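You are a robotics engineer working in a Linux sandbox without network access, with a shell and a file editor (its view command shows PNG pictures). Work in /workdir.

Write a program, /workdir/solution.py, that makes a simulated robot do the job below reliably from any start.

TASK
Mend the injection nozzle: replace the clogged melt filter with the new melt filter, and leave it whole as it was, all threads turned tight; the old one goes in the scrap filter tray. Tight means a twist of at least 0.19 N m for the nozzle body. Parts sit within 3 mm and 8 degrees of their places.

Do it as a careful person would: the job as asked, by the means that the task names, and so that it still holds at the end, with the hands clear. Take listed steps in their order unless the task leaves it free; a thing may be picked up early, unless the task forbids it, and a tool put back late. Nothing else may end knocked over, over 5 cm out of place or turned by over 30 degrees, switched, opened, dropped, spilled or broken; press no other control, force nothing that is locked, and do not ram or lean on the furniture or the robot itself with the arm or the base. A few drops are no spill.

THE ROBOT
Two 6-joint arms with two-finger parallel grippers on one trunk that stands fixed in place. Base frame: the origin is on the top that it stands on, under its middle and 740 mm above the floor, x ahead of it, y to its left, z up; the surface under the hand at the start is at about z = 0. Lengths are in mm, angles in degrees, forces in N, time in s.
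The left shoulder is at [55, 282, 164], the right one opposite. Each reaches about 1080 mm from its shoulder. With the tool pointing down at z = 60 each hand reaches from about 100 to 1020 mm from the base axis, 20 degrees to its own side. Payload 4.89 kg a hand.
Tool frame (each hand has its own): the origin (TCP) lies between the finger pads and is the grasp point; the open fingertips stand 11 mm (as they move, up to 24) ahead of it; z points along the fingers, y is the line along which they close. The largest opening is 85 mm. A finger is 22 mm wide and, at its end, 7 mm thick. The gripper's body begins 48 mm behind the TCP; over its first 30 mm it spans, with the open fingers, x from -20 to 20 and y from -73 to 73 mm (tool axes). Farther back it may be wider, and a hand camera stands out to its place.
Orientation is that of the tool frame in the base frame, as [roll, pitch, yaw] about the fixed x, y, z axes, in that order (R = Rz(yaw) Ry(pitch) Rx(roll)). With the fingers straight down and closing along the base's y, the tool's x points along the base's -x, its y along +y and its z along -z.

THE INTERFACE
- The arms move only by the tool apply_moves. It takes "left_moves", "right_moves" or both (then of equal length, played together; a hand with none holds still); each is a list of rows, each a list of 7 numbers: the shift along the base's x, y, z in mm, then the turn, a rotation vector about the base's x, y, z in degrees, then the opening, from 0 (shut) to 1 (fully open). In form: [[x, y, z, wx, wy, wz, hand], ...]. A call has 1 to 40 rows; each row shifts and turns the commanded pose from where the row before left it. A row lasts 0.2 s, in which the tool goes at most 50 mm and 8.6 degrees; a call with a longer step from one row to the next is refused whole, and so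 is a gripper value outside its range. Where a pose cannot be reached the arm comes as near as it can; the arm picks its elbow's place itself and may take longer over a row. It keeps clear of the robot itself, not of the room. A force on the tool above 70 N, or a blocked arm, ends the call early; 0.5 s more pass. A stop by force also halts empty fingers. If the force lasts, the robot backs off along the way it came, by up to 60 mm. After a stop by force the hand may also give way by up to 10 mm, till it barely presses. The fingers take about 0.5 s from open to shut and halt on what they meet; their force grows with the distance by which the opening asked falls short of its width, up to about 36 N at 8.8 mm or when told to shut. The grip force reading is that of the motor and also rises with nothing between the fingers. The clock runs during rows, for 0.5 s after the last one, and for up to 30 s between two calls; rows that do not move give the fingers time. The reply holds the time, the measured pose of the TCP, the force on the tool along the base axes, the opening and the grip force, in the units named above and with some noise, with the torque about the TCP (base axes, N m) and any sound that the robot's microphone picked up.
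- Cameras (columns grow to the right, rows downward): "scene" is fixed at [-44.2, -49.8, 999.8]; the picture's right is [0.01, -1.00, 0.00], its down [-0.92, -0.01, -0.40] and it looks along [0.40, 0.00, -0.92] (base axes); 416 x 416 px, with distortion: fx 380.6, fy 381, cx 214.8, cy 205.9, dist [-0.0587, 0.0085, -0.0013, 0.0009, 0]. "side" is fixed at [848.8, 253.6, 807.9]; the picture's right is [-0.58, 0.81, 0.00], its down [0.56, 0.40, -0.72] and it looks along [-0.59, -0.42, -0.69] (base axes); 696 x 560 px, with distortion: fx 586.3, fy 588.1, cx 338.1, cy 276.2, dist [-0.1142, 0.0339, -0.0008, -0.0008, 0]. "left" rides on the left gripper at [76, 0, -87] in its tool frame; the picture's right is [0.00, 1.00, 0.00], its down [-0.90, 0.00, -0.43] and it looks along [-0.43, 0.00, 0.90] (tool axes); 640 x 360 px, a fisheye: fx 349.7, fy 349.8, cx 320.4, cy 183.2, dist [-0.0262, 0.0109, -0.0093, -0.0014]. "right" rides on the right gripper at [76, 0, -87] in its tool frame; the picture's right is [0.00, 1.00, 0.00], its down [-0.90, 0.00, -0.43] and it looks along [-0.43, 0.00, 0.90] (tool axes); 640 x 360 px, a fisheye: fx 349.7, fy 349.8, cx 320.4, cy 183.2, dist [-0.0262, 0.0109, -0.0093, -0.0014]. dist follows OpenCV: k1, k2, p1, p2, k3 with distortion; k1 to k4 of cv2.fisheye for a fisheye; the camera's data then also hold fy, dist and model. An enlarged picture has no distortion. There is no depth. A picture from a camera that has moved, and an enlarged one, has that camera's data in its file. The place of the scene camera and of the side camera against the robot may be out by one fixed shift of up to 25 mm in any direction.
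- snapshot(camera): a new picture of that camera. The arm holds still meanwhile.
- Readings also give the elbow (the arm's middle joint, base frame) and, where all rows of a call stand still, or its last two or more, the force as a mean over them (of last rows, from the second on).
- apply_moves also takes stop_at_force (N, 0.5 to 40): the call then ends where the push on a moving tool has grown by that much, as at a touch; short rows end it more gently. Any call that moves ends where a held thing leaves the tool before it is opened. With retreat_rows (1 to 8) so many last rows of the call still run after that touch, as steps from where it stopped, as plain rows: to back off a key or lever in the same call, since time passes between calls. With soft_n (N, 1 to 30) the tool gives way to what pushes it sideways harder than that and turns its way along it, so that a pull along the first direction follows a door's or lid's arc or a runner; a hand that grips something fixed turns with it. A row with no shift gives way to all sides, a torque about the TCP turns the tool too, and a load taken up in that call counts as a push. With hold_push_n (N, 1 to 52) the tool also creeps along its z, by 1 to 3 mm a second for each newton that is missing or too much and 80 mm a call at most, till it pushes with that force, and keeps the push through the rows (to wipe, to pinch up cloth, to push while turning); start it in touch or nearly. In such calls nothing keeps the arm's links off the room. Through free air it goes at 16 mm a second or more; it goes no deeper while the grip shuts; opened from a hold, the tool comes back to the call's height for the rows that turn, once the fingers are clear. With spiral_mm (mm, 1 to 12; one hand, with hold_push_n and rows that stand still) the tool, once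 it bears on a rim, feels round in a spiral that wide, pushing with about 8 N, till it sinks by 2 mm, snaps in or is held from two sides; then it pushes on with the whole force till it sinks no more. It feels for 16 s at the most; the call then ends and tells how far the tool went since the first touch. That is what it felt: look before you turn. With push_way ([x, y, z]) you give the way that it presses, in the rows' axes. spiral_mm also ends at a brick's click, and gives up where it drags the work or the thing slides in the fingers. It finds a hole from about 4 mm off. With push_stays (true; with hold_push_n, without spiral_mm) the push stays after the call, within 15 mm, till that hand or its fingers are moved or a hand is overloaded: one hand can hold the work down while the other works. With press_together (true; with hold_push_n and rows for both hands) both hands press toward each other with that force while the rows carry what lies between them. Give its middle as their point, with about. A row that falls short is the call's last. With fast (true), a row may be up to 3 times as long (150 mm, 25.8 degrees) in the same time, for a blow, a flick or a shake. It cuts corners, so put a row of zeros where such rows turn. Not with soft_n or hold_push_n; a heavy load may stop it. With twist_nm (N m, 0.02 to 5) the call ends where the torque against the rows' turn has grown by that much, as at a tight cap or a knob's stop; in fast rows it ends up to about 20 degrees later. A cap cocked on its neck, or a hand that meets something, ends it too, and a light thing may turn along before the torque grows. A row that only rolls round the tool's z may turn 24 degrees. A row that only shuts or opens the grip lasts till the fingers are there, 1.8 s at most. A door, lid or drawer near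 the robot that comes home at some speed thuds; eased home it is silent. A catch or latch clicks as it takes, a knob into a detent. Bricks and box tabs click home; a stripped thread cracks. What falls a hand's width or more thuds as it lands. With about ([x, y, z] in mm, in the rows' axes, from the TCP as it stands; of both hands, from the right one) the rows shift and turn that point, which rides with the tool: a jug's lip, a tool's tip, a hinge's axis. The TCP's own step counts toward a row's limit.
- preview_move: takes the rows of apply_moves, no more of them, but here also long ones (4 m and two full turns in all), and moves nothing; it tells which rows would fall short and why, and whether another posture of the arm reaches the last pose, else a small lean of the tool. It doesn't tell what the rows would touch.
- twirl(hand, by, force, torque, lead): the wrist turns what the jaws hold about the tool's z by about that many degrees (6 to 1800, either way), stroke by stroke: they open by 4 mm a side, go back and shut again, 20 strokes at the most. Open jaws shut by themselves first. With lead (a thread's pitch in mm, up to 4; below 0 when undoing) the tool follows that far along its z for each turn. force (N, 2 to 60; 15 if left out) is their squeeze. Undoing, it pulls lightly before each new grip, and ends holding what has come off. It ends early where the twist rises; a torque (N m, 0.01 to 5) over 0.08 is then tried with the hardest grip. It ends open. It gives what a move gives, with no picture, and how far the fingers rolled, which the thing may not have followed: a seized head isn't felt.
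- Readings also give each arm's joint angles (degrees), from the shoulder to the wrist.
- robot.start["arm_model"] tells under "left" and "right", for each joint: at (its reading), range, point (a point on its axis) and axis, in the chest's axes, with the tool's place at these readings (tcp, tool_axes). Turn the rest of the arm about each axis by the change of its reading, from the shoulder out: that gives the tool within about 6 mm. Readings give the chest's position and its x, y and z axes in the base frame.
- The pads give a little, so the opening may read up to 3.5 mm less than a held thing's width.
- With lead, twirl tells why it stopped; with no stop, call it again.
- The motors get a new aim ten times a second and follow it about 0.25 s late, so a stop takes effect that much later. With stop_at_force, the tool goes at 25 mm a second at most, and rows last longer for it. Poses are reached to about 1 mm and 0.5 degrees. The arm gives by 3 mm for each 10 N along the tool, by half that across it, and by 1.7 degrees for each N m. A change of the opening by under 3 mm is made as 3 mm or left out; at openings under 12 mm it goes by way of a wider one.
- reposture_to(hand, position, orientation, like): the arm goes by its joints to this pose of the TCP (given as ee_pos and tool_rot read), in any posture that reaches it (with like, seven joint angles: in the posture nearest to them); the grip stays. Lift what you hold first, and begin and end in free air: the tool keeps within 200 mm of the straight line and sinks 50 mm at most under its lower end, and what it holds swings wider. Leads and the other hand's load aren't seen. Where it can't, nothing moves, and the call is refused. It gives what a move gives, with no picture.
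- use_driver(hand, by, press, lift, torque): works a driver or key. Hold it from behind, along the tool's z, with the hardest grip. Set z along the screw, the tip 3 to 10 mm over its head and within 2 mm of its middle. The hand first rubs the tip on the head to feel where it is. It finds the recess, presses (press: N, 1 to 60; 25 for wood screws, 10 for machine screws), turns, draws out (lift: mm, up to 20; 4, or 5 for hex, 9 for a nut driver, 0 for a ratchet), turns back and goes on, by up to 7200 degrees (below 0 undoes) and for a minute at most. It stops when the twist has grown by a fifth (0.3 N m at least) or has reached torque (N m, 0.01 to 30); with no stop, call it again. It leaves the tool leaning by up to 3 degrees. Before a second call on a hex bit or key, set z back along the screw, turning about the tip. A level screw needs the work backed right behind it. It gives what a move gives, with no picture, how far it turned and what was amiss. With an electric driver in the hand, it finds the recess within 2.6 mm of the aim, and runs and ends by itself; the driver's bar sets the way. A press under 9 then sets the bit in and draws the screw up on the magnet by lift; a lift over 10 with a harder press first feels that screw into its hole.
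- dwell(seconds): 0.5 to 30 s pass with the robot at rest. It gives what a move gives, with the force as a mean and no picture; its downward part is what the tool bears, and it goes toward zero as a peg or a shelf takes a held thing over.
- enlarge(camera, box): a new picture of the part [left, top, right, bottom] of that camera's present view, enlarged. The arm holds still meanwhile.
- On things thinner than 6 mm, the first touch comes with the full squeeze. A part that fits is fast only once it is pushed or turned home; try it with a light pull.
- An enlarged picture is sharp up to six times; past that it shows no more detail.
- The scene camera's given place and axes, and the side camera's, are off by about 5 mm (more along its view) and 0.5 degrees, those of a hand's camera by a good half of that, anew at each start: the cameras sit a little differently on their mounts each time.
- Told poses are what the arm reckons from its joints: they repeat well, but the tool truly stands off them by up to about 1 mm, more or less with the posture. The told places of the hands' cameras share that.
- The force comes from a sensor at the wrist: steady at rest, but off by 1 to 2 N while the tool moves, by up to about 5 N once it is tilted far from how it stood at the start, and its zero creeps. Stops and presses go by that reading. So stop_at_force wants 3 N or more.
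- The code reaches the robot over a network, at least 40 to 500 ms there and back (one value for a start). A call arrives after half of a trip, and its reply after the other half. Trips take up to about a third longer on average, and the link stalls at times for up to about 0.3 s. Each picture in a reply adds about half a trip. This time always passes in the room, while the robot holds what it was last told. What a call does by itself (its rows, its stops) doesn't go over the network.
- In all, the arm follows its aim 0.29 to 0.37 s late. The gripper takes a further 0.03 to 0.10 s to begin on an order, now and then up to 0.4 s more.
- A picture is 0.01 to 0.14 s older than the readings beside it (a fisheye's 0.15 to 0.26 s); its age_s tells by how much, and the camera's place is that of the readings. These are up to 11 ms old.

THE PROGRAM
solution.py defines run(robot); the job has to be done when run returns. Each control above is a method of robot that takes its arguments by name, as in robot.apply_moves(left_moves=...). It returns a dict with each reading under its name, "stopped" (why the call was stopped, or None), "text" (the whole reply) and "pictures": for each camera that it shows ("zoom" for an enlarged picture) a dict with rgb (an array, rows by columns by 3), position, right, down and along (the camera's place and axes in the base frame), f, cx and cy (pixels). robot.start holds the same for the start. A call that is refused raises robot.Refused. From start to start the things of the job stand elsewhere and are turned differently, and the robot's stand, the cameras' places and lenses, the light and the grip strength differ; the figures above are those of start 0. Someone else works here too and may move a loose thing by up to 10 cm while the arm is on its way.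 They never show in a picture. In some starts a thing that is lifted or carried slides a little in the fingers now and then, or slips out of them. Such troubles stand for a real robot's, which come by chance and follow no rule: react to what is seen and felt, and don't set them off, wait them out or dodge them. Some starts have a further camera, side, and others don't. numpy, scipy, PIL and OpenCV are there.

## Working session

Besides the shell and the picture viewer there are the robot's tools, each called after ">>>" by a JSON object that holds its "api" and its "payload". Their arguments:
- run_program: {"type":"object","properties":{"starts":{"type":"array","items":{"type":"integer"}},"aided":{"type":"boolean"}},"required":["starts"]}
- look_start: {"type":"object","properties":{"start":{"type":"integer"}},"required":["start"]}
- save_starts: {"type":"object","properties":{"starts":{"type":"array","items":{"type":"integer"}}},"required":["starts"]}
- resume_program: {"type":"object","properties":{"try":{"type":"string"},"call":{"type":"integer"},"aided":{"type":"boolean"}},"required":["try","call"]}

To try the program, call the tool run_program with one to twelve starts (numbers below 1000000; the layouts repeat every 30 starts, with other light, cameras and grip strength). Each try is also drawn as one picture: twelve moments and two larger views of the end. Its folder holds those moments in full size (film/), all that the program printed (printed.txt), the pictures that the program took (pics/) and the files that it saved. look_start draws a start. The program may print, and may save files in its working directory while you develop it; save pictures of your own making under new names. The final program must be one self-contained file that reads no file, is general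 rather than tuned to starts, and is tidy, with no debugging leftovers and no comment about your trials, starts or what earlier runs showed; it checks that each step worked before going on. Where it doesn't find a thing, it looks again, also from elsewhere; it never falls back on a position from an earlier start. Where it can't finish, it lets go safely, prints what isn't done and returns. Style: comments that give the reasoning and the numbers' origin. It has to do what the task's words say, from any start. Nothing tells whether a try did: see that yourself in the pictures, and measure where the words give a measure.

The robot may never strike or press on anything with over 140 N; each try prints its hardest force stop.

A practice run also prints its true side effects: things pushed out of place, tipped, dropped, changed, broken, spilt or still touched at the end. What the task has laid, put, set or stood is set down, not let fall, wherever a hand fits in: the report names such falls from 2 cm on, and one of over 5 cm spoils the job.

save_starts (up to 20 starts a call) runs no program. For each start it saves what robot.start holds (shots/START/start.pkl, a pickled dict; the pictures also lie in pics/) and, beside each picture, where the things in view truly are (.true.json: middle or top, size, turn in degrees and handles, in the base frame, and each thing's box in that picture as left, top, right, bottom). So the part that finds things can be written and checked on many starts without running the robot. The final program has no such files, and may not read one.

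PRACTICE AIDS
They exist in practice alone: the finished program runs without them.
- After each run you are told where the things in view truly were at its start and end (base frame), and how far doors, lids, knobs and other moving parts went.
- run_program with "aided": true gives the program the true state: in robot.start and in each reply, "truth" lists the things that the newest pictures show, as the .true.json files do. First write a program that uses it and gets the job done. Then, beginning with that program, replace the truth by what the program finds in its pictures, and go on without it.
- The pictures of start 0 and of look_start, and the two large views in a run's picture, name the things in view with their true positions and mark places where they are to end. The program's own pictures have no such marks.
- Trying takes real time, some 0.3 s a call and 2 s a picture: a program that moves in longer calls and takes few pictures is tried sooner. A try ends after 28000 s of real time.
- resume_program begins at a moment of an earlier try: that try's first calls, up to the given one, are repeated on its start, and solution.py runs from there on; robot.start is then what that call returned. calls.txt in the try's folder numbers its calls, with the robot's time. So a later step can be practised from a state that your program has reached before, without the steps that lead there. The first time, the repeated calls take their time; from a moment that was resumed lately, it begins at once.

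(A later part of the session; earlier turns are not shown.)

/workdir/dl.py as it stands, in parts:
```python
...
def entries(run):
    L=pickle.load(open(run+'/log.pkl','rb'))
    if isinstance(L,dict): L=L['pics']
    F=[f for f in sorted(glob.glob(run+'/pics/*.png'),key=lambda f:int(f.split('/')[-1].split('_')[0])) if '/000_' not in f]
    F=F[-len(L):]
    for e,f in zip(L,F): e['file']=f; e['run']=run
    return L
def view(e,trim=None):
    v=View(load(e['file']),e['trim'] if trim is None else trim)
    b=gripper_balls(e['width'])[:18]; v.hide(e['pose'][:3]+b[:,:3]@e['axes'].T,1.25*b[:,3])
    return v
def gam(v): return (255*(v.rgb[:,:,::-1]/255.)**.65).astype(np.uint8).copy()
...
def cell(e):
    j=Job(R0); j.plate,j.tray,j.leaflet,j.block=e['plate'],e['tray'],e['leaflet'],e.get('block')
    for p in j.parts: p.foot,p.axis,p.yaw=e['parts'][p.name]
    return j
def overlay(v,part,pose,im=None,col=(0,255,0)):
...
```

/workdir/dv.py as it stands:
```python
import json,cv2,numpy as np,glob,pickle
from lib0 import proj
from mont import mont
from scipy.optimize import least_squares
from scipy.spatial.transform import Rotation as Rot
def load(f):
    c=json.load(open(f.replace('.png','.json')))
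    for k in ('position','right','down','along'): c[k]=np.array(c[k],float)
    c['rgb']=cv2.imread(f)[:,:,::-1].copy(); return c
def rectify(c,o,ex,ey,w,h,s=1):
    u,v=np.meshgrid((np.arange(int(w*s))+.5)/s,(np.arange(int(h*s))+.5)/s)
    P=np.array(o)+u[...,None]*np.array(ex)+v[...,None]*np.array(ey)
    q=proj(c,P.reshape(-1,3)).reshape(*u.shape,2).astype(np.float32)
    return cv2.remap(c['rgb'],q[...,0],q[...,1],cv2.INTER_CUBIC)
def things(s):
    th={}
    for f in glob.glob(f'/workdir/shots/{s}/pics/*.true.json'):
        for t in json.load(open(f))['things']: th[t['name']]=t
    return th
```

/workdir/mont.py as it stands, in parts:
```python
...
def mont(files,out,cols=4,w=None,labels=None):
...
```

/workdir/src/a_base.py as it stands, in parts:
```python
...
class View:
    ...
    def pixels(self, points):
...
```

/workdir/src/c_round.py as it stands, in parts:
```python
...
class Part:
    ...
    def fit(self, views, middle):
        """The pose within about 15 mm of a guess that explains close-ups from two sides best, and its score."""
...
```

```bash
cd /workdir && cat runs/016_start13/log.txt | grep -v 'do up' | cut -c1-200
```

```text
#119 t=266 STEP screw_on_body
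#119 t=266 travel left [799.2 364.1 220.  -23.9   0. ] room 12.00 need 11.00 tries 0 wait 0
#122 t=273 candidate [871.2 517.1  17.5 330.    0.    0.4]
#122 t=273 travel left [871.2 517.1 157.5 -13.7   0. ] room 12.00 need 11.00 tries 0 wait 0
#125 t=278 travel left [871.2 517.1 157.5 136.3   0. ] room 12.00 need 11.00 tries 0 wait 0
#128 t=285 found nozzle body [872.2 516.7  17.1 333.8  -3. ] 0.38   TRUE [871.0, 517.0, 19.0] yaw 61.0 tilt 94
#129 t=291 travel left [874.  515.8 109.1 -26.2   0. ] room 12.00 need 11.00 tries 0 wait 0
#134 t=305 took nozzle body 34.50 [-0.2  0.1  0.1  0.2 -0. ] [0.4 0.  1.5]
#135 t=307 lifted nozzle body [ 0.3 -0.9 -4. ] 34.50 None
#135 t=307 travel left [776.1 384.3  50.   97.9   0.2] room 9.19 need 8.19 tries 8 wait 0
#141 t=329 travel left [782.  338.  220.  -55.9   0. ] room 12.00 need 11.00 tries 0 wait 0
#144 t=336 candidate [776.  374.   17.5 270.    0.    0.3]
#144 t=336 travel left [776.  374.  157.5 -52.9   0. ] room 12.00 need 11.00 tries 0 wait 0
#147 t=340 travel left [776.  374.  157.5  97.1   0. ] room 12.00 need 11.00 tries 0 wait 0
#150 t=347 found nozzle body [777.5 381.9  17.5  98.   -3.4] 0.34   TRUE [776.0, 382.0, 19.0] yaw -175.0 tilt 94
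#151 t=353 travel left [767.6 452.3  82.8  98.   46.7] room 12.00 need 11.00 tries 0 wait 0
#156 t=364 took nozzle body 34.50 [ 0.5 -0.1 -0.1 -0.1  0. ] [ 2.8  0.4 -0.9]
#157 t=366 lifted nozzle body [ 2.8  0.5 -5.6] 34.50 None
#157 t=366 parking nozzle body [780.  406.1  56.2 115.3 -46.7]
#157 t=366 travel left [780.  406.1  70.2 115.3 -46.7] room 9.34 need 8.34 tries 13 wait 0
#161 t=379 lowered nozzle body -0.33 [780.8 405.3  54.8 115.5 -46.9] [ 0.2 -1.8 -1.2] 34.50 True
#164 t=384 measured nozzle body [778.7 411.5   0. ] 0.35 off [ 1.9 -2.1  0. ] sight [-2.   4.2]   TRUE [778.0, 412.0, 45.0] yaw -122.0 tilt 0
#164 t=384 hexagon 29.50 0.57 was 59.18   TRUE [778.0, 412.0, 45.0] yaw -122.0 tilt 0
#165 t=387 travel left [778.7 411.5 160.  115.1   0. ] room 12.00 need 11.00 tries 0 wait 0
#168 t=390 measured nozzle body [779.  411.7   0. ] 0.67 off [0.2 0.2 0. ] sight [-0.2  0.4]   TRUE [778.0, 412.0, 45.0] yaw -122.0 tilt 0
#168 t=390 hexagon 28.00 0.56 was 29.50   TRUE [778.0, 412.0, 45.0] yaw -122.0 tilt 0
#172 t=401 took nozzle body 34.50 [-0.2 -0.1  0.   0.1  0.2] [-0.6 -0.7  0.7]
#173 t=402 lifted nozzle body [ 0.5  0.1 -4.2] 34.50 None
#173 t=402 travel left [851.1 189.3 165.   87.2   0.2] room 12.00 need 11.00 tries 14 wait 0
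#178 t=414 lowered nozzle body 9.80 [851.3 189.  118.8  87.3   0.4] [ 0.8 -0.3 -0.6] 34.50 True
   #179 apply_moves ['the left tool went since the first touch: [-1.2, -0.2, -9.7]']
   #179 STOP stopped in row 10 (left hand): it sank and bears again, or is held from two sides; the commanded pose is now the measured one
#179 t=419 spiral 0.10 [-1.  -0.6  0.1  0.1  0.1] [ 0.6 -0.2 -1.3]
#182 t=424 measured nozzle body [850.9 188.9  46. ] 0.70 off [-0.2 -0.4  0. ] sight [0.  0.5]   TRUE [850.0, 190.0, 91.0] yaw -149.0 tilt 0
#182 t=424 hexagon 1.00 0.65 was 0.10   TRUE [850.0, 190.0, 91.0] yaw -149.0 tilt 0
#183 t=427 travel left [851.1 189.3 206.  143.1   0. ] room 12.00 need 11.00 tries 0 wait 0
#186 t=430 measured nozzle body [851.1 189.2  46. ] 0.70 off [ 0.  -0.1  0. ] sight [-0.4  0.3]   TRUE [850.0, 190.0, 91.0] yaw -149.0 tilt 0
#186 t=430 hexagon 0.50 0.65 was 1.00   TRUE [850.0, 190.0, 91.0] yaw -149.0 tilt 0
#189 t=439 took nozzle body 34.70 [-0.4 -0.6  0.1 -0.   0.1] [-1.1 -1.9  2.2]
#196 t=459 took nozzle body 34.50 [-0.4 -0.7  1.1 -0.1  0.4] [ 0.4 -1.   2.9]
#201 t=477 took nozzle body 34.50 [-0.  -1.1  0.1 -0.1 -0.1] [-1.5 -2.8  0.1]
#206 t=494 took nozzle body 34.70 [-0.7 -0.5 -0.1 -0.2  0.1] [-2.9 -1.7  1. ]
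#214 t=513 measured nozzle body [850.6 189.4  40. ] 0.66 off [-0.5  0.1  0. ] sight [ 0.4 -0.3]   TRUE [850.0, 190.0, 85.0] yaw -144.0 tilt 0
#214 t=513 hexagon 7.00 0.51 was 54.50   TRUE [850.0, 190.0, 85.0] yaw -144.0 tilt 0
#214 t=513 tight 0.33
#214 t=513 STEP slide_on_band
#215 t=516 travel left [897.2 309.1 102.  152.    0. ] room 12.00 need 11.00 tries 0 wait 0
#218 t=523 measured heater band [887.8 314.1   0. ] 0.06 off [-9.4  5.   0. ] sight [-0.5  0.2]   TRUE [834.0, 300.0, 16.0] yaw 102.0 tilt 0
#218 t=523 FAILED slide_on_band the heater band is not where it was
#219 t=528 travel left [897.2 309.1 220.    1.6   0. ] room 12.00 need 11.00 tries 0 wait 0
#222 t=534 candidate [831.2 297.1  16.    0.   90.    0.7]
#222 t=534 travel left [831.2 297.1 156.    0.8   0. ] room 12.00 need 11.00 tries 0 wait 0
#225 t=538 travel left [ 831.2  297.1  156.  -149.2    0. ] room 12.00 need 11.00 tries 0 wait 0
#228 t=545 found heater band [831.9 298.6  13.9   0.   90. ] 0.54   TRUE [834.0, 300.0, 16.0] yaw 102.0 tilt 0
#228 t=545 travel left [831.9 298.6 142.  -44.1   0. ] room 12.00 need 11.00 tries 0 wait 0
#231 t=554 terminal 14.00 0.46   TRUE [834.0, 300.0, 16.0] yaw 102.0 tilt 0
#232 t=557 travel left [ 831.9  298.6  102.  -146.     0. ] room 12.00 need 11.00 tries 0 wait 0
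#235 t=562 measured heater band [832.7 299.3   0. ] 0.52 off [0.8 0.8 0. ] sight [-0.4 -0.3]   TRUE [834.0, 300.0, 16.0] yaw 102.0 tilt 0
#235 t=562 terminal 12.00 0.96 was 14.00   TRUE [834.0, 300.0, 16.0] yaw 102.0 tilt 0
#238 t=570 took heater band 42.30 [-0.2 -0.5  0.8  0.1  0.2] [0.6 0.  0.8]
#239 t=571 lifted heater band [ 0.2 -0.3 -0.5] 42.30 None
#239 t=571 travel left [ 850.8  189.1  170.8 -157.9    0.2] room 10.72 need 9.72 tries 14 wait 0
#244 t=585 lowered heater band 0.30 [ 851.3  188.9   89.1 -158.     0.5] [0.6 0.3 1.6] 42.30 True
#247 t=590 measured heater band [851.5 189.   62. ] 0.55 off [ 0.4 -0.2  0. ] sight [-0.4 -0.1]   TRUE [853.0, 190.0, 78.0] yaw 91.0 tilt 0
#247 t=590 terminal 2.00 0.95 was -0.10   TRUE [853.0, 190.0, 78.0] yaw 91.0 tilt 0
#247 t=590 band yaw 2.00 0.00
#247 t=590 STEP stand_clear
#247 t=590 travel left [530. 286. 440.  -0.   0.] room 12.00 need 11.00 tries 0 wait 0
END calls 249 t=598 real 477
```

View /workdir/runs/016_start13/film.png

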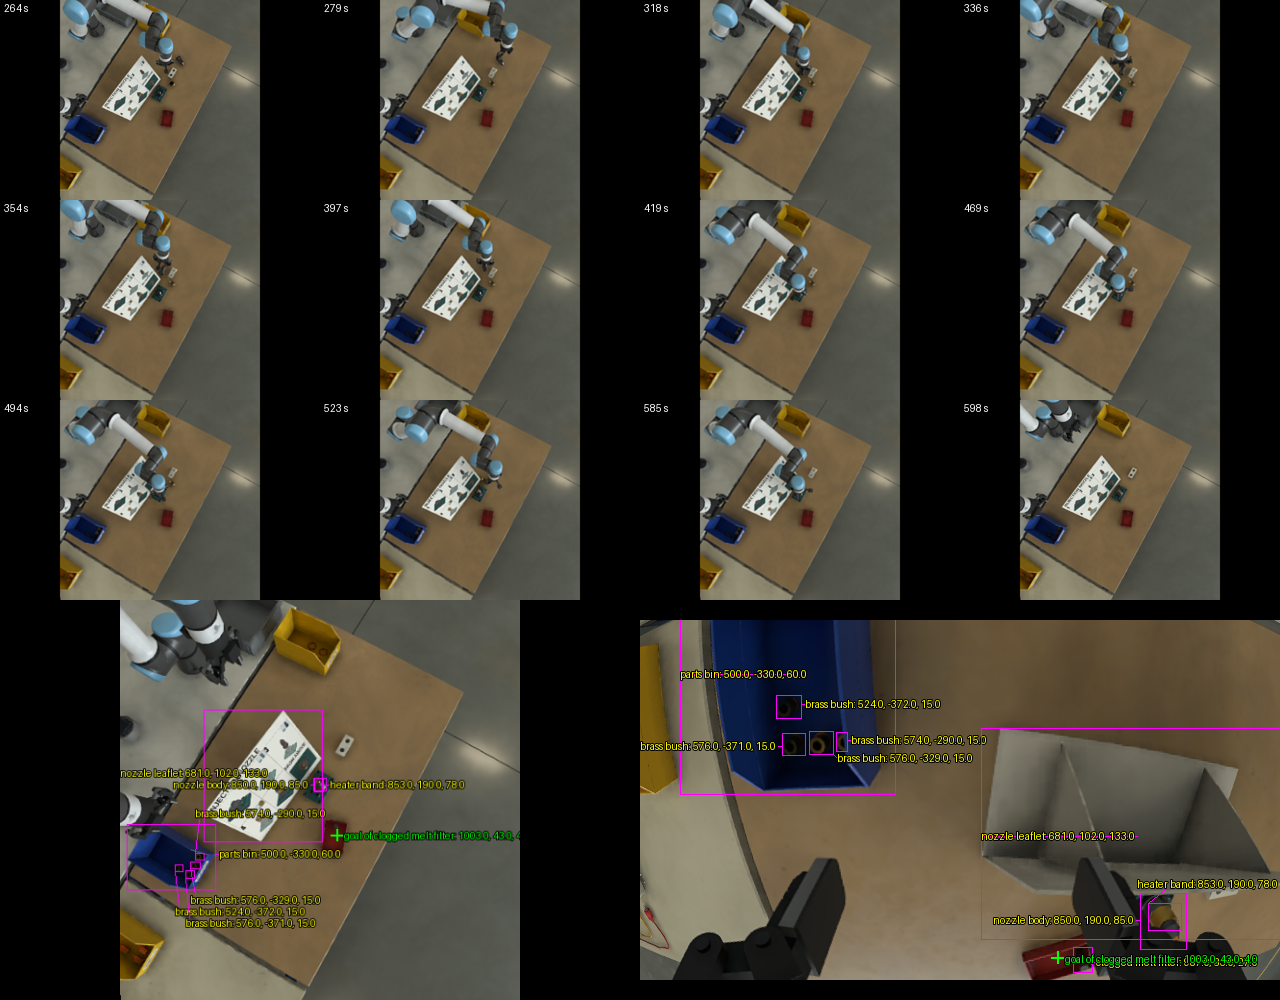

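```bash
cd /workdir && python3 - <<'EOF'
from dl import *
for e in entries('runs/016_start13'):
    t=e['truth'].get('heater band'); print(e['n'],t and t['centre'],end=' | ')
EOF
echo; grep -h 'hexagon' runs/014_start{0,25,29}/log.txt | cut -c1-120; echo "014_start5 101" > resume.txt
```

```text
122 [898.0, 310.0, 16.0] | 125 [898.0, 310.0, 16.0] | 128 [898.0, 310.0, 16.0] | 144 [898.0, 310.0, 16.0] | 147 [898.0, 310.0, 16.0] | 150 [898.0, 310.0, 16.0] | 164 [898.0, 310.0, 16.0] | 168 [898.0, 310.0, 16.0] | 182 [898.0, 310.0, 16.0] | 186 [898.0, 310.0, 16.0] | 214 [898.0, 310.0, 16.0] | 218 [834.0, 300.0, 16.0] | 222 [834.0, 300.0, 16.0] | 225 [834.0, 300.0, 16.0] | 228 [834.0, 300.0, 16.0] | 231 [834.0, 300.0, 16.0] | 235 [834.0, 300.0, 16.0] | 247 [853.0, 190.0, 78.0] | 
#43 t=83 hexagon 59.50 0.59 was 0.00   TRUE [300.0, -40.0, 85.0] yaw -90.0 tilt 0
#72 t=162 hexagon 14.00 0.54 was 19.60   TRUE [255.0, -160.0, 45.0] yaw -77.0 tilt 0
#110 t=226 hexagon 14.00 0.60 was 14.00   TRUE [255.0, -160.0, 45.0] yaw -77.0 tilt 0
#126 t=260 hexagon 0.00 0.62 was 59.40   TRUE [300.0, -40.0, 91.0] yaw -90.0 tilt 0
#130 t=270 hexagon 0.50 0.63 was 0.00   TRUE [300.0, -40.0, 91.0] yaw -90.0 tilt 0
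#157 t=342 hexagon 7.00 0.63 was 6.30   TRUE [300.0, -40.0, 85.0] yaw -84.0 tilt 0
#45 t=76 hexagon 59.50 0.62 was 59.00   TRUE [300.0, -140.0, 85.0] yaw -90.0 tilt 0
#74 t=148 hexagon 13.50 0.58 was 28.30   TRUE [345.0, -260.0, 45.0] yaw -75.0 tilt 0
#121 t=217 hexagon 15.00 0.61 was 13.50   TRUE [345.0, -260.0, 45.0] yaw -75.0 tilt 0
#133 t=239 hexagon 59.00 0.62 was 59.70   TRUE [300.0, -140.0, 91.0] yaw -90.0 tilt 0
#137 t=248 hexagon 0.00 0.56 was 59.00   TRUE [300.0, -140.0, 91.0] yaw -90.0 tilt 0
#161 t=310 hexagon 4.50 0.62 was 9.00   TRUE [300.0, -140.0, 85.0] yaw -86.0 tilt 0
#59 t=99 hexagon 59.50 0.62 was 0.00   TRUE [250.0, -140.0, 85.0] yaw -90.0 tilt 0
#89 t=174 hexagon 52.00 0.59 was 52.70   TRUE [250.0, -6.0, 45.0] yaw -39.0 tilt 0
#126 t=231 hexagon 51.00 0.55 was 52.00   TRUE [250.0, -6.0, 45.0] yaw -39.0 tilt 0
#140 t=260 hexagon 59.00 0.62 was 59.40   TRUE [250.0, -140.0, 91.0] yaw -91.0 tilt 0
#144 t=267 hexagon 58.50 0.52 was 59.00   TRUE [250.0, -140.0, 91.0] yaw -91.0 tilt 0
#171 t=341 hexagon 1.00 0.60 was 8.40   TRUE [250.0, -140.0, 85.0] yaw -89.0 tilt 0
```

>>> {"api": "resume_program", "payload": {"try": "014_start5", "call": 101, "aided": true}}

```text
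start 5: the program ran to its end; ended at 428 s after 110 calls; force stops 0; side effects: none; picture: runs/017_start5/film.png
truly, at the start (base frame, mm): new melt filter middle [719.0, 412.0, 23.0], turned 17.0 degrees; heater band middle [853.0, 190.0, 78.0], turned 90.0 degrees; nozzle body middle [850.0, 190.0, 85.0], turned 90.0 degrees; scrap top [988.0, 38.0, 4.0], turned 112.0 degrees; nozzle leaflet middle [626.0, 151.0, 133.0], turned 110.0 degrees; parts bin middle [500.0, 710.0, 60.0], turned 91.0 degrees; parts bin middle [500.0, -330.0, 60.0], turned 91.0 degrees; sealing ring middle [559.0, 682.0, 8.0], turned 0.0 degrees
truly, at the end (base frame, mm): new melt filter middle [850.0, 190.0, 65.0], turned -99.0 degrees; heater band middle [853.0, 190.0, 78.0], turned 93.0 degrees; nozzle body middle [850.0, 190.0, 85.0], turned 95.0 degrees; clogged melt filter middle [970.0, 75.0, 27.0], turned 144.0 degrees; scrap top [988.0, 38.0, 4.0], turned 112.0 degrees; nozzle leaflet middle [626.0, 151.0, 133.0], turned 110.0 degrees; parts bin middle [500.0, -330.0, 60.0], turned 91.0 degrees
```

```bash
cd /workdir && cat runs/017_start5/log.txt | grep -v 'do up' | cut -c1-200 | head -32; cat > t9.py <<'EOF'
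from dl import *
E=entries('runs/017_start5'); V=[view(e) for e in E[1:3]]; p=cell(E[1]).new
q,s=p.fit(V,np.array([749,443,9.]));print(q,s)
mont([overlay(v,p,q) for v in V]+[gam(view(e)) for e in E[3:5]],'v/a.png',2,600)
EOF
python3 t9.py
```

```text
#101 t=194 STEP fit_new_filter
#101 t=194 travel left [737.6 381.1 220.   -6.9   0. ] room 12.00 need 11.00 tries 0 wait 0
#104 t=200 candidate [746.6 441.1   9.  225.    0.    0.3]
#104 t=200 travel left [746.6 441.1 149.   -2.    0. ] room 12.00 need 11.00 tries 0 wait 0
#107 t=202 travel left [746.6 441.1 149.  148.    0. ] room 12.00 need 11.00 tries 0 wait 0
#110 t=208 found new filter [747.4 443.6   9.1  51.4   1.4] 0.39   TRUE [746.0, 445.0, 9.0] yaw -39.0 tilt 90
#111 t=214 travel left [780.8 485.4  71.1  51.4  44.3] room 12.00 need 11.00 tries 0 wait 0
#117 t=225 took new filter 17.60 [-0.1  0.2 -0.5  0.2 -0.1] [-2.9 -0.8 -1.4]
#118 t=226 lifted new filter [-3.4 -1.2 -2.8] 17.60 None
#118 t=226 parking new filter [816.4  85.4  35.3 -75.6 -44.4]
#118 t=226 travel left [816.4  85.4  49.3 -75.6 -44.4] room 12.00 need 11.00 tries 36 wait 0
#122 t=243 lowered new filter 0.69 [817.5  84.1  34.9 -75.7 -44.6] [-0.9 -1.4 -0.3] 17.60 True
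#125 t=247 measured new filter [823.   66.2   0. ] 0.52 off [ 1.1 -0.9  0. ] sight [ 0.9 -3.4]   TRUE [822.0, 66.0, 23.0] yaw -108.0 tilt 0
#126 t=249 travel left [823.   66.2 116.  -75.7   0. ] room -9.48 need -10.48 tries 0 wait 0
#129 t=251 measured new filter [823.5  64.9   0. ] 0.53 off [ 0.5 -1.2  0. ] sight [ 0.1 -0.5]   TRUE [822.0, 66.0, 23.0] yaw -108.0 tilt 0
#134 t=260 took new filter 17.60 [ 0.6  0.7 -0.3 -0.3 -0.3] [-0.3  0.1 -0.2]
#135 t=262 lifted new filter [ 0.   0.2 -1.1] 17.60 None
#135 t=262 travel left [850.5 189.  114.7 -67.   -0.3] room 12.00 need 11.00 tries 9 wait 0
#140 t=271 lowered new filter -0.10 [850.  188.9  84.6 -66.8  -0.5] [-0.5 -0.1  0.3] 17.60 True
#143 t=275 measured new filter [850.8 188.3  42. ] 0.61 off [ 0.1 -0.2  0. ] sight [ 0.2 -0.5]   TRUE [850.0, 190.0, 65.0] yaw -99.0 tilt 0
#143 t=275 STEP screw_on_body
#144 t=277 travel left [761.7 277.4 160.  -60.7   0. ] room 12.00 need 11.00 tries 0 wait 0
#147 t=279 measured nozzle body [761.6 278.    0. ] 0.67 off [-0.1  0.6  0. ] sight [ 0.2 -0.4]   TRUE [761.0, 279.0, 45.0] yaw 114.0 tilt 0
#147 t=279 hexagon 24.00 0.54 was 24.50   TRUE [761.0, 279.0, 45.0] yaw 114.0 tilt 0
#152 t=289 took nozzle body 34.80 [-0.1 -0.5 -0.1  0.1  0.1] [-1.7  0.2 -0.2]
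#153 t=290 lifted nozzle body [-0.2  0.1 -5.3] 34.80 None
#153 t=290 travel left [850.7 188.1 164.9 -83.6   0.1] room 12.00 need 11.00 tries 20 wait 0
#158 t=300 lowered nozzle body 9.70 [850.6 188.7 118.6 -83.6   0.4] [-0.1  0.4 -2.4] 34.80 True
   #159 apply_moves ['the left tool went since the first touch: [-0.8, -0.4, -9.5]']
   #159 STOP stopped in row 10 (left hand): it sank and bears again, or is held from two sides; the commanded pose is now the measured one
#159 t=304 spiral 0.20 [-0.8  0.1  0.2 -0.2  0.1] [ 0.2  0.1 -2.2]
#162 t=308 measured nozzle body [850.6 188.9  46. ] 0.71 off [-0.1  0.4  0. ] sight [ 0.1 -0.5]   TRUE [850.0, 190.0, 91.0] yaw 91.0 tilt 0
[746.9 443.6  10.1  55.6   4.8] 0.36953985691070557
```

View /workdir/v/a.png

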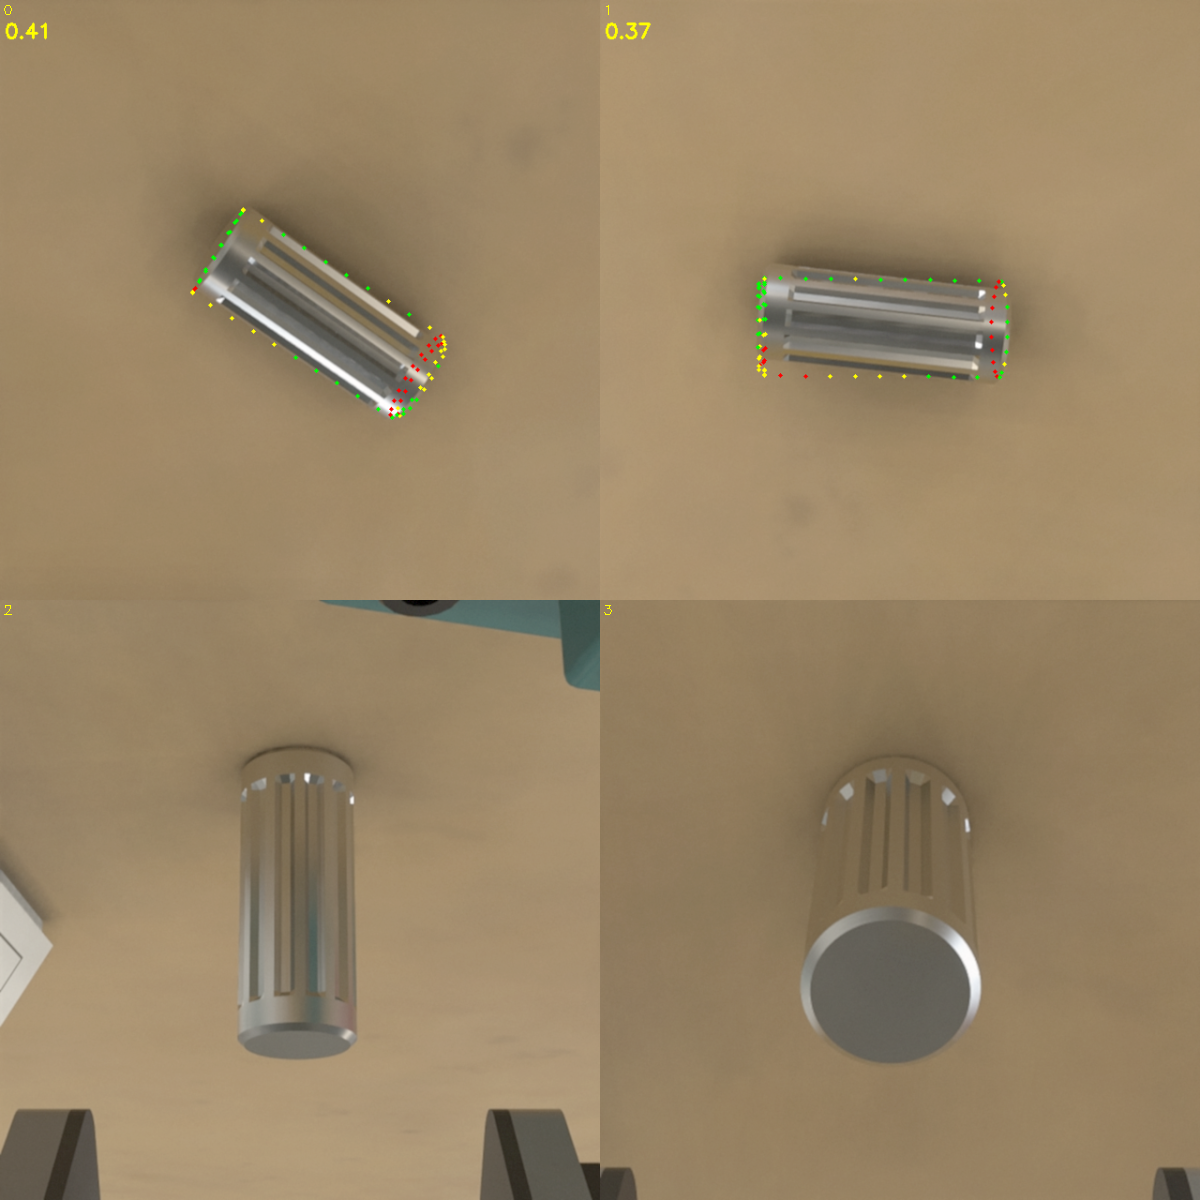

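```bash
cd /workdir && cat > t9.py <<'EOF'
from dl import *
E=entries('runs/017_start5'); V=[view(e) for e in E[1:4]]
ims=[]
for v,(x,y) in zip(V,((340,335),(305,345))):
    ims.append(cv2.resize(gam(v)[y-150:y+150,x-160:x+160],None,fx=2.5,fy=2.5,interpolation=cv2.INTER_CUBIC))
    print(v.origin,v.pixels(np.array([[747.4+20*.62,443.6+20*.78,9]])))
mont(ims,'v/a.png',2)
EOF
python3 t9.py; grep -n -i 'filter' shots/0/pics/000_side.true.json | head; python3 -c "
import json;print(json.dumps(json.load(open('/workdir/shots/0/pics/000_side.true.json')))[:1500])"
```

```text
[669.33 444.83 234.84] [[429.36 398.75]]
[812.7  398.45 234.34] [[187.07 333.67]]
1:{"time_s": 0.0, "things": [{"name": "new melt filter", "centre": [313.0, 41.0, 23.0], "size": [18.0, 18.0, 46.0], "yaw": -177.0, "tilt": 0, "foot_top_z": [0.0, 46.0], "box": [420, 375, 435, 400]}, {"name": "heater band", "centre": [297.0, -40.0, 78.0], "size": [43.0, 48.0, 32.0], "yaw": -90.0, "tilt": 0, "foot_top_z": [62.0, 94.0], "box": [378, 326, 406, 355]}, {"name": "nozzle body", "centre": [300.0, -40.0, 85.0], "size": [41.0, 47.0, 90.0], "yaw": -90.0, "tilt": 0, "foot_top_z": [40.0, 130.0], "box": [376, 315, 405, 364]}, {"name": "scrap", "top": [205.0, 104.0, 4.0], "size": [118.0, 78.0], "yaw": -79.0}, {"name": "nozzle leaflet", "centre": [468.0, -115.0, 133.0], "size": [420.0, 193.0, 265.0], "yaw": -96.0, "tilt": 0, "foot_top_z": [0.0, 265.0], "box": [154, 249, 436, 542]}, {"name": "brass bush", "centre": [576.0, 440.0, 15.0], "size": [22.0, 22.0, 22.0], "yaw": 180.0, "tilt": 0, "foot_top_z": [4.0, 26.0]}, {"name": "parts bin", "centre": [650.0, 480.0, 60.0], "size": [150.0, 240.0, 120.0], "yaw": -89.0, "tilt": 0, "foot_top_z": [0.0, 120.0]}, {"name": "brass bush", "centre": [574.0, 479.0, 15.0], "size": [22.0, 22.0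, 22.0], "yaw": 180.0, "tilt": 0, "foot_top_z": [4.0, 26.0]}, {"name": "parts bin", "centre": [650.0, -560.0, 60.0], "size": [150.0, 240.0, 120.0], "yaw": -89.0, "tilt": 0, "foot_top_z": [0.0, 120.0], "box": [-31, 270, 117, 428]}, {"name": "sealing ring", "centre": [591.0, -532.0, 8.0], "size": [41.0, 39.0, 7.0], "yaw": 180.0, "tilt": 0, "foot_top_z": [4.0, 11.0]}, {"name": "brass bush", "centre": [574.0, 520.0, 15.0], "size": [22.0, 22.0, 22.0], "yaw": 180.0, "tilt": 0, "foot_top_z": [4.0, 26.0]}, {"name": "brass bush", "centre": [626.0, 522.0, 15.0], "size": [22.0, 22.0, 22.0], "yaw": 180.0, "tilt": 0, "foot_top_z": [4.0, 26.0]}, {"name": "sealing ring", "centre": [589.0, -586.0, 8.0], "size": [41.0, 39.0, 7.0], "yaw": 180.0, "tilt": 0, "foot_top_z": [4.0, 11.0]}, {"name": "sealing ring", "centre": [649.0, -588.0, 8.0], "size": [41.0, 39.0, 7.0], "yaw": 180.0, "tilt": 0, "foot_top_z": [4.0, 11.0]}]}
{"time_s": 0.0, "things": [{"name": "new melt filter", "centre": [313.0, 41.0, 23.0], "size": [18.0, 18.0, 46.0], "yaw": -177.0, "tilt": 0, "foot_top_z": [0.0, 46.0], "box": [420, 375, 435, 400]}, {"name": "heater band", "centre": [297.0, -40.0, 78.0], "size": [43.0, 48.0, 32.0], "yaw": -90.0, "tilt": 0, "foot_top_z": [62.0, 94.0], "box": [378, 326, 406, 355]}, {"name": "nozzle body", "centre": [300.0, -40.0, 85.0], "size": [41.0, 47.0, 90.0], "yaw": -90.0, "tilt": 0, "foot_top_z": [40.0, 130.0], "box": [376, 315, 405, 364]}, {"name": "scrap", "top": [205.0, 104.0, 4.0], "size": [118.0, 78.0], "yaw": -79.0}, {"name": "nozzle leaflet", "centre": [468.0, -115.0, 133.0], "size": [420.0, 193.0, 265.0], "yaw": -96.0, "tilt": 0, "foot_top_z": [0.0, 265.0], "box": [154, 249, 436, 542]}, {"name": "brass bush", "centre": [576.0, 440.0, 15.0], "size": [22.0, 22.0, 22.0], "yaw": 180.0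, "tilt": 0, "foot_top_z": [4.0, 26.0]}, {"name": "parts bin", "centre": [650.0, 480.0, 60.0], "size": [150.0, 240.0, 120.0], "yaw": -89.0, "tilt": 0, "foot_top_z": [0.0, 120.0]}, {"name": "brass bush", "centre": [574.0, 479.0, 15.0], "size": [22.0, 22.0, 22.0], "yaw": 180.0, "tilt": 0, "foot_top_z": [4.0, 26.0]}, {"name": "parts bin", "centre": [650.0, -560.0, 60.0], "size": [150.0, 240.0, 120.0], "yaw": -89.0, "tilt": 0, "foot_top_z": [0.0, 120.0], "box": [-31, 270, 117, 428]}, {"name": "sealing ring", "centre": [591.0, -532.0, 8.0], "size": [41.0, 39.0, 7.0], "yaw": 180.0, "tilt": 0, "foot_top_z": [4.0, 
```

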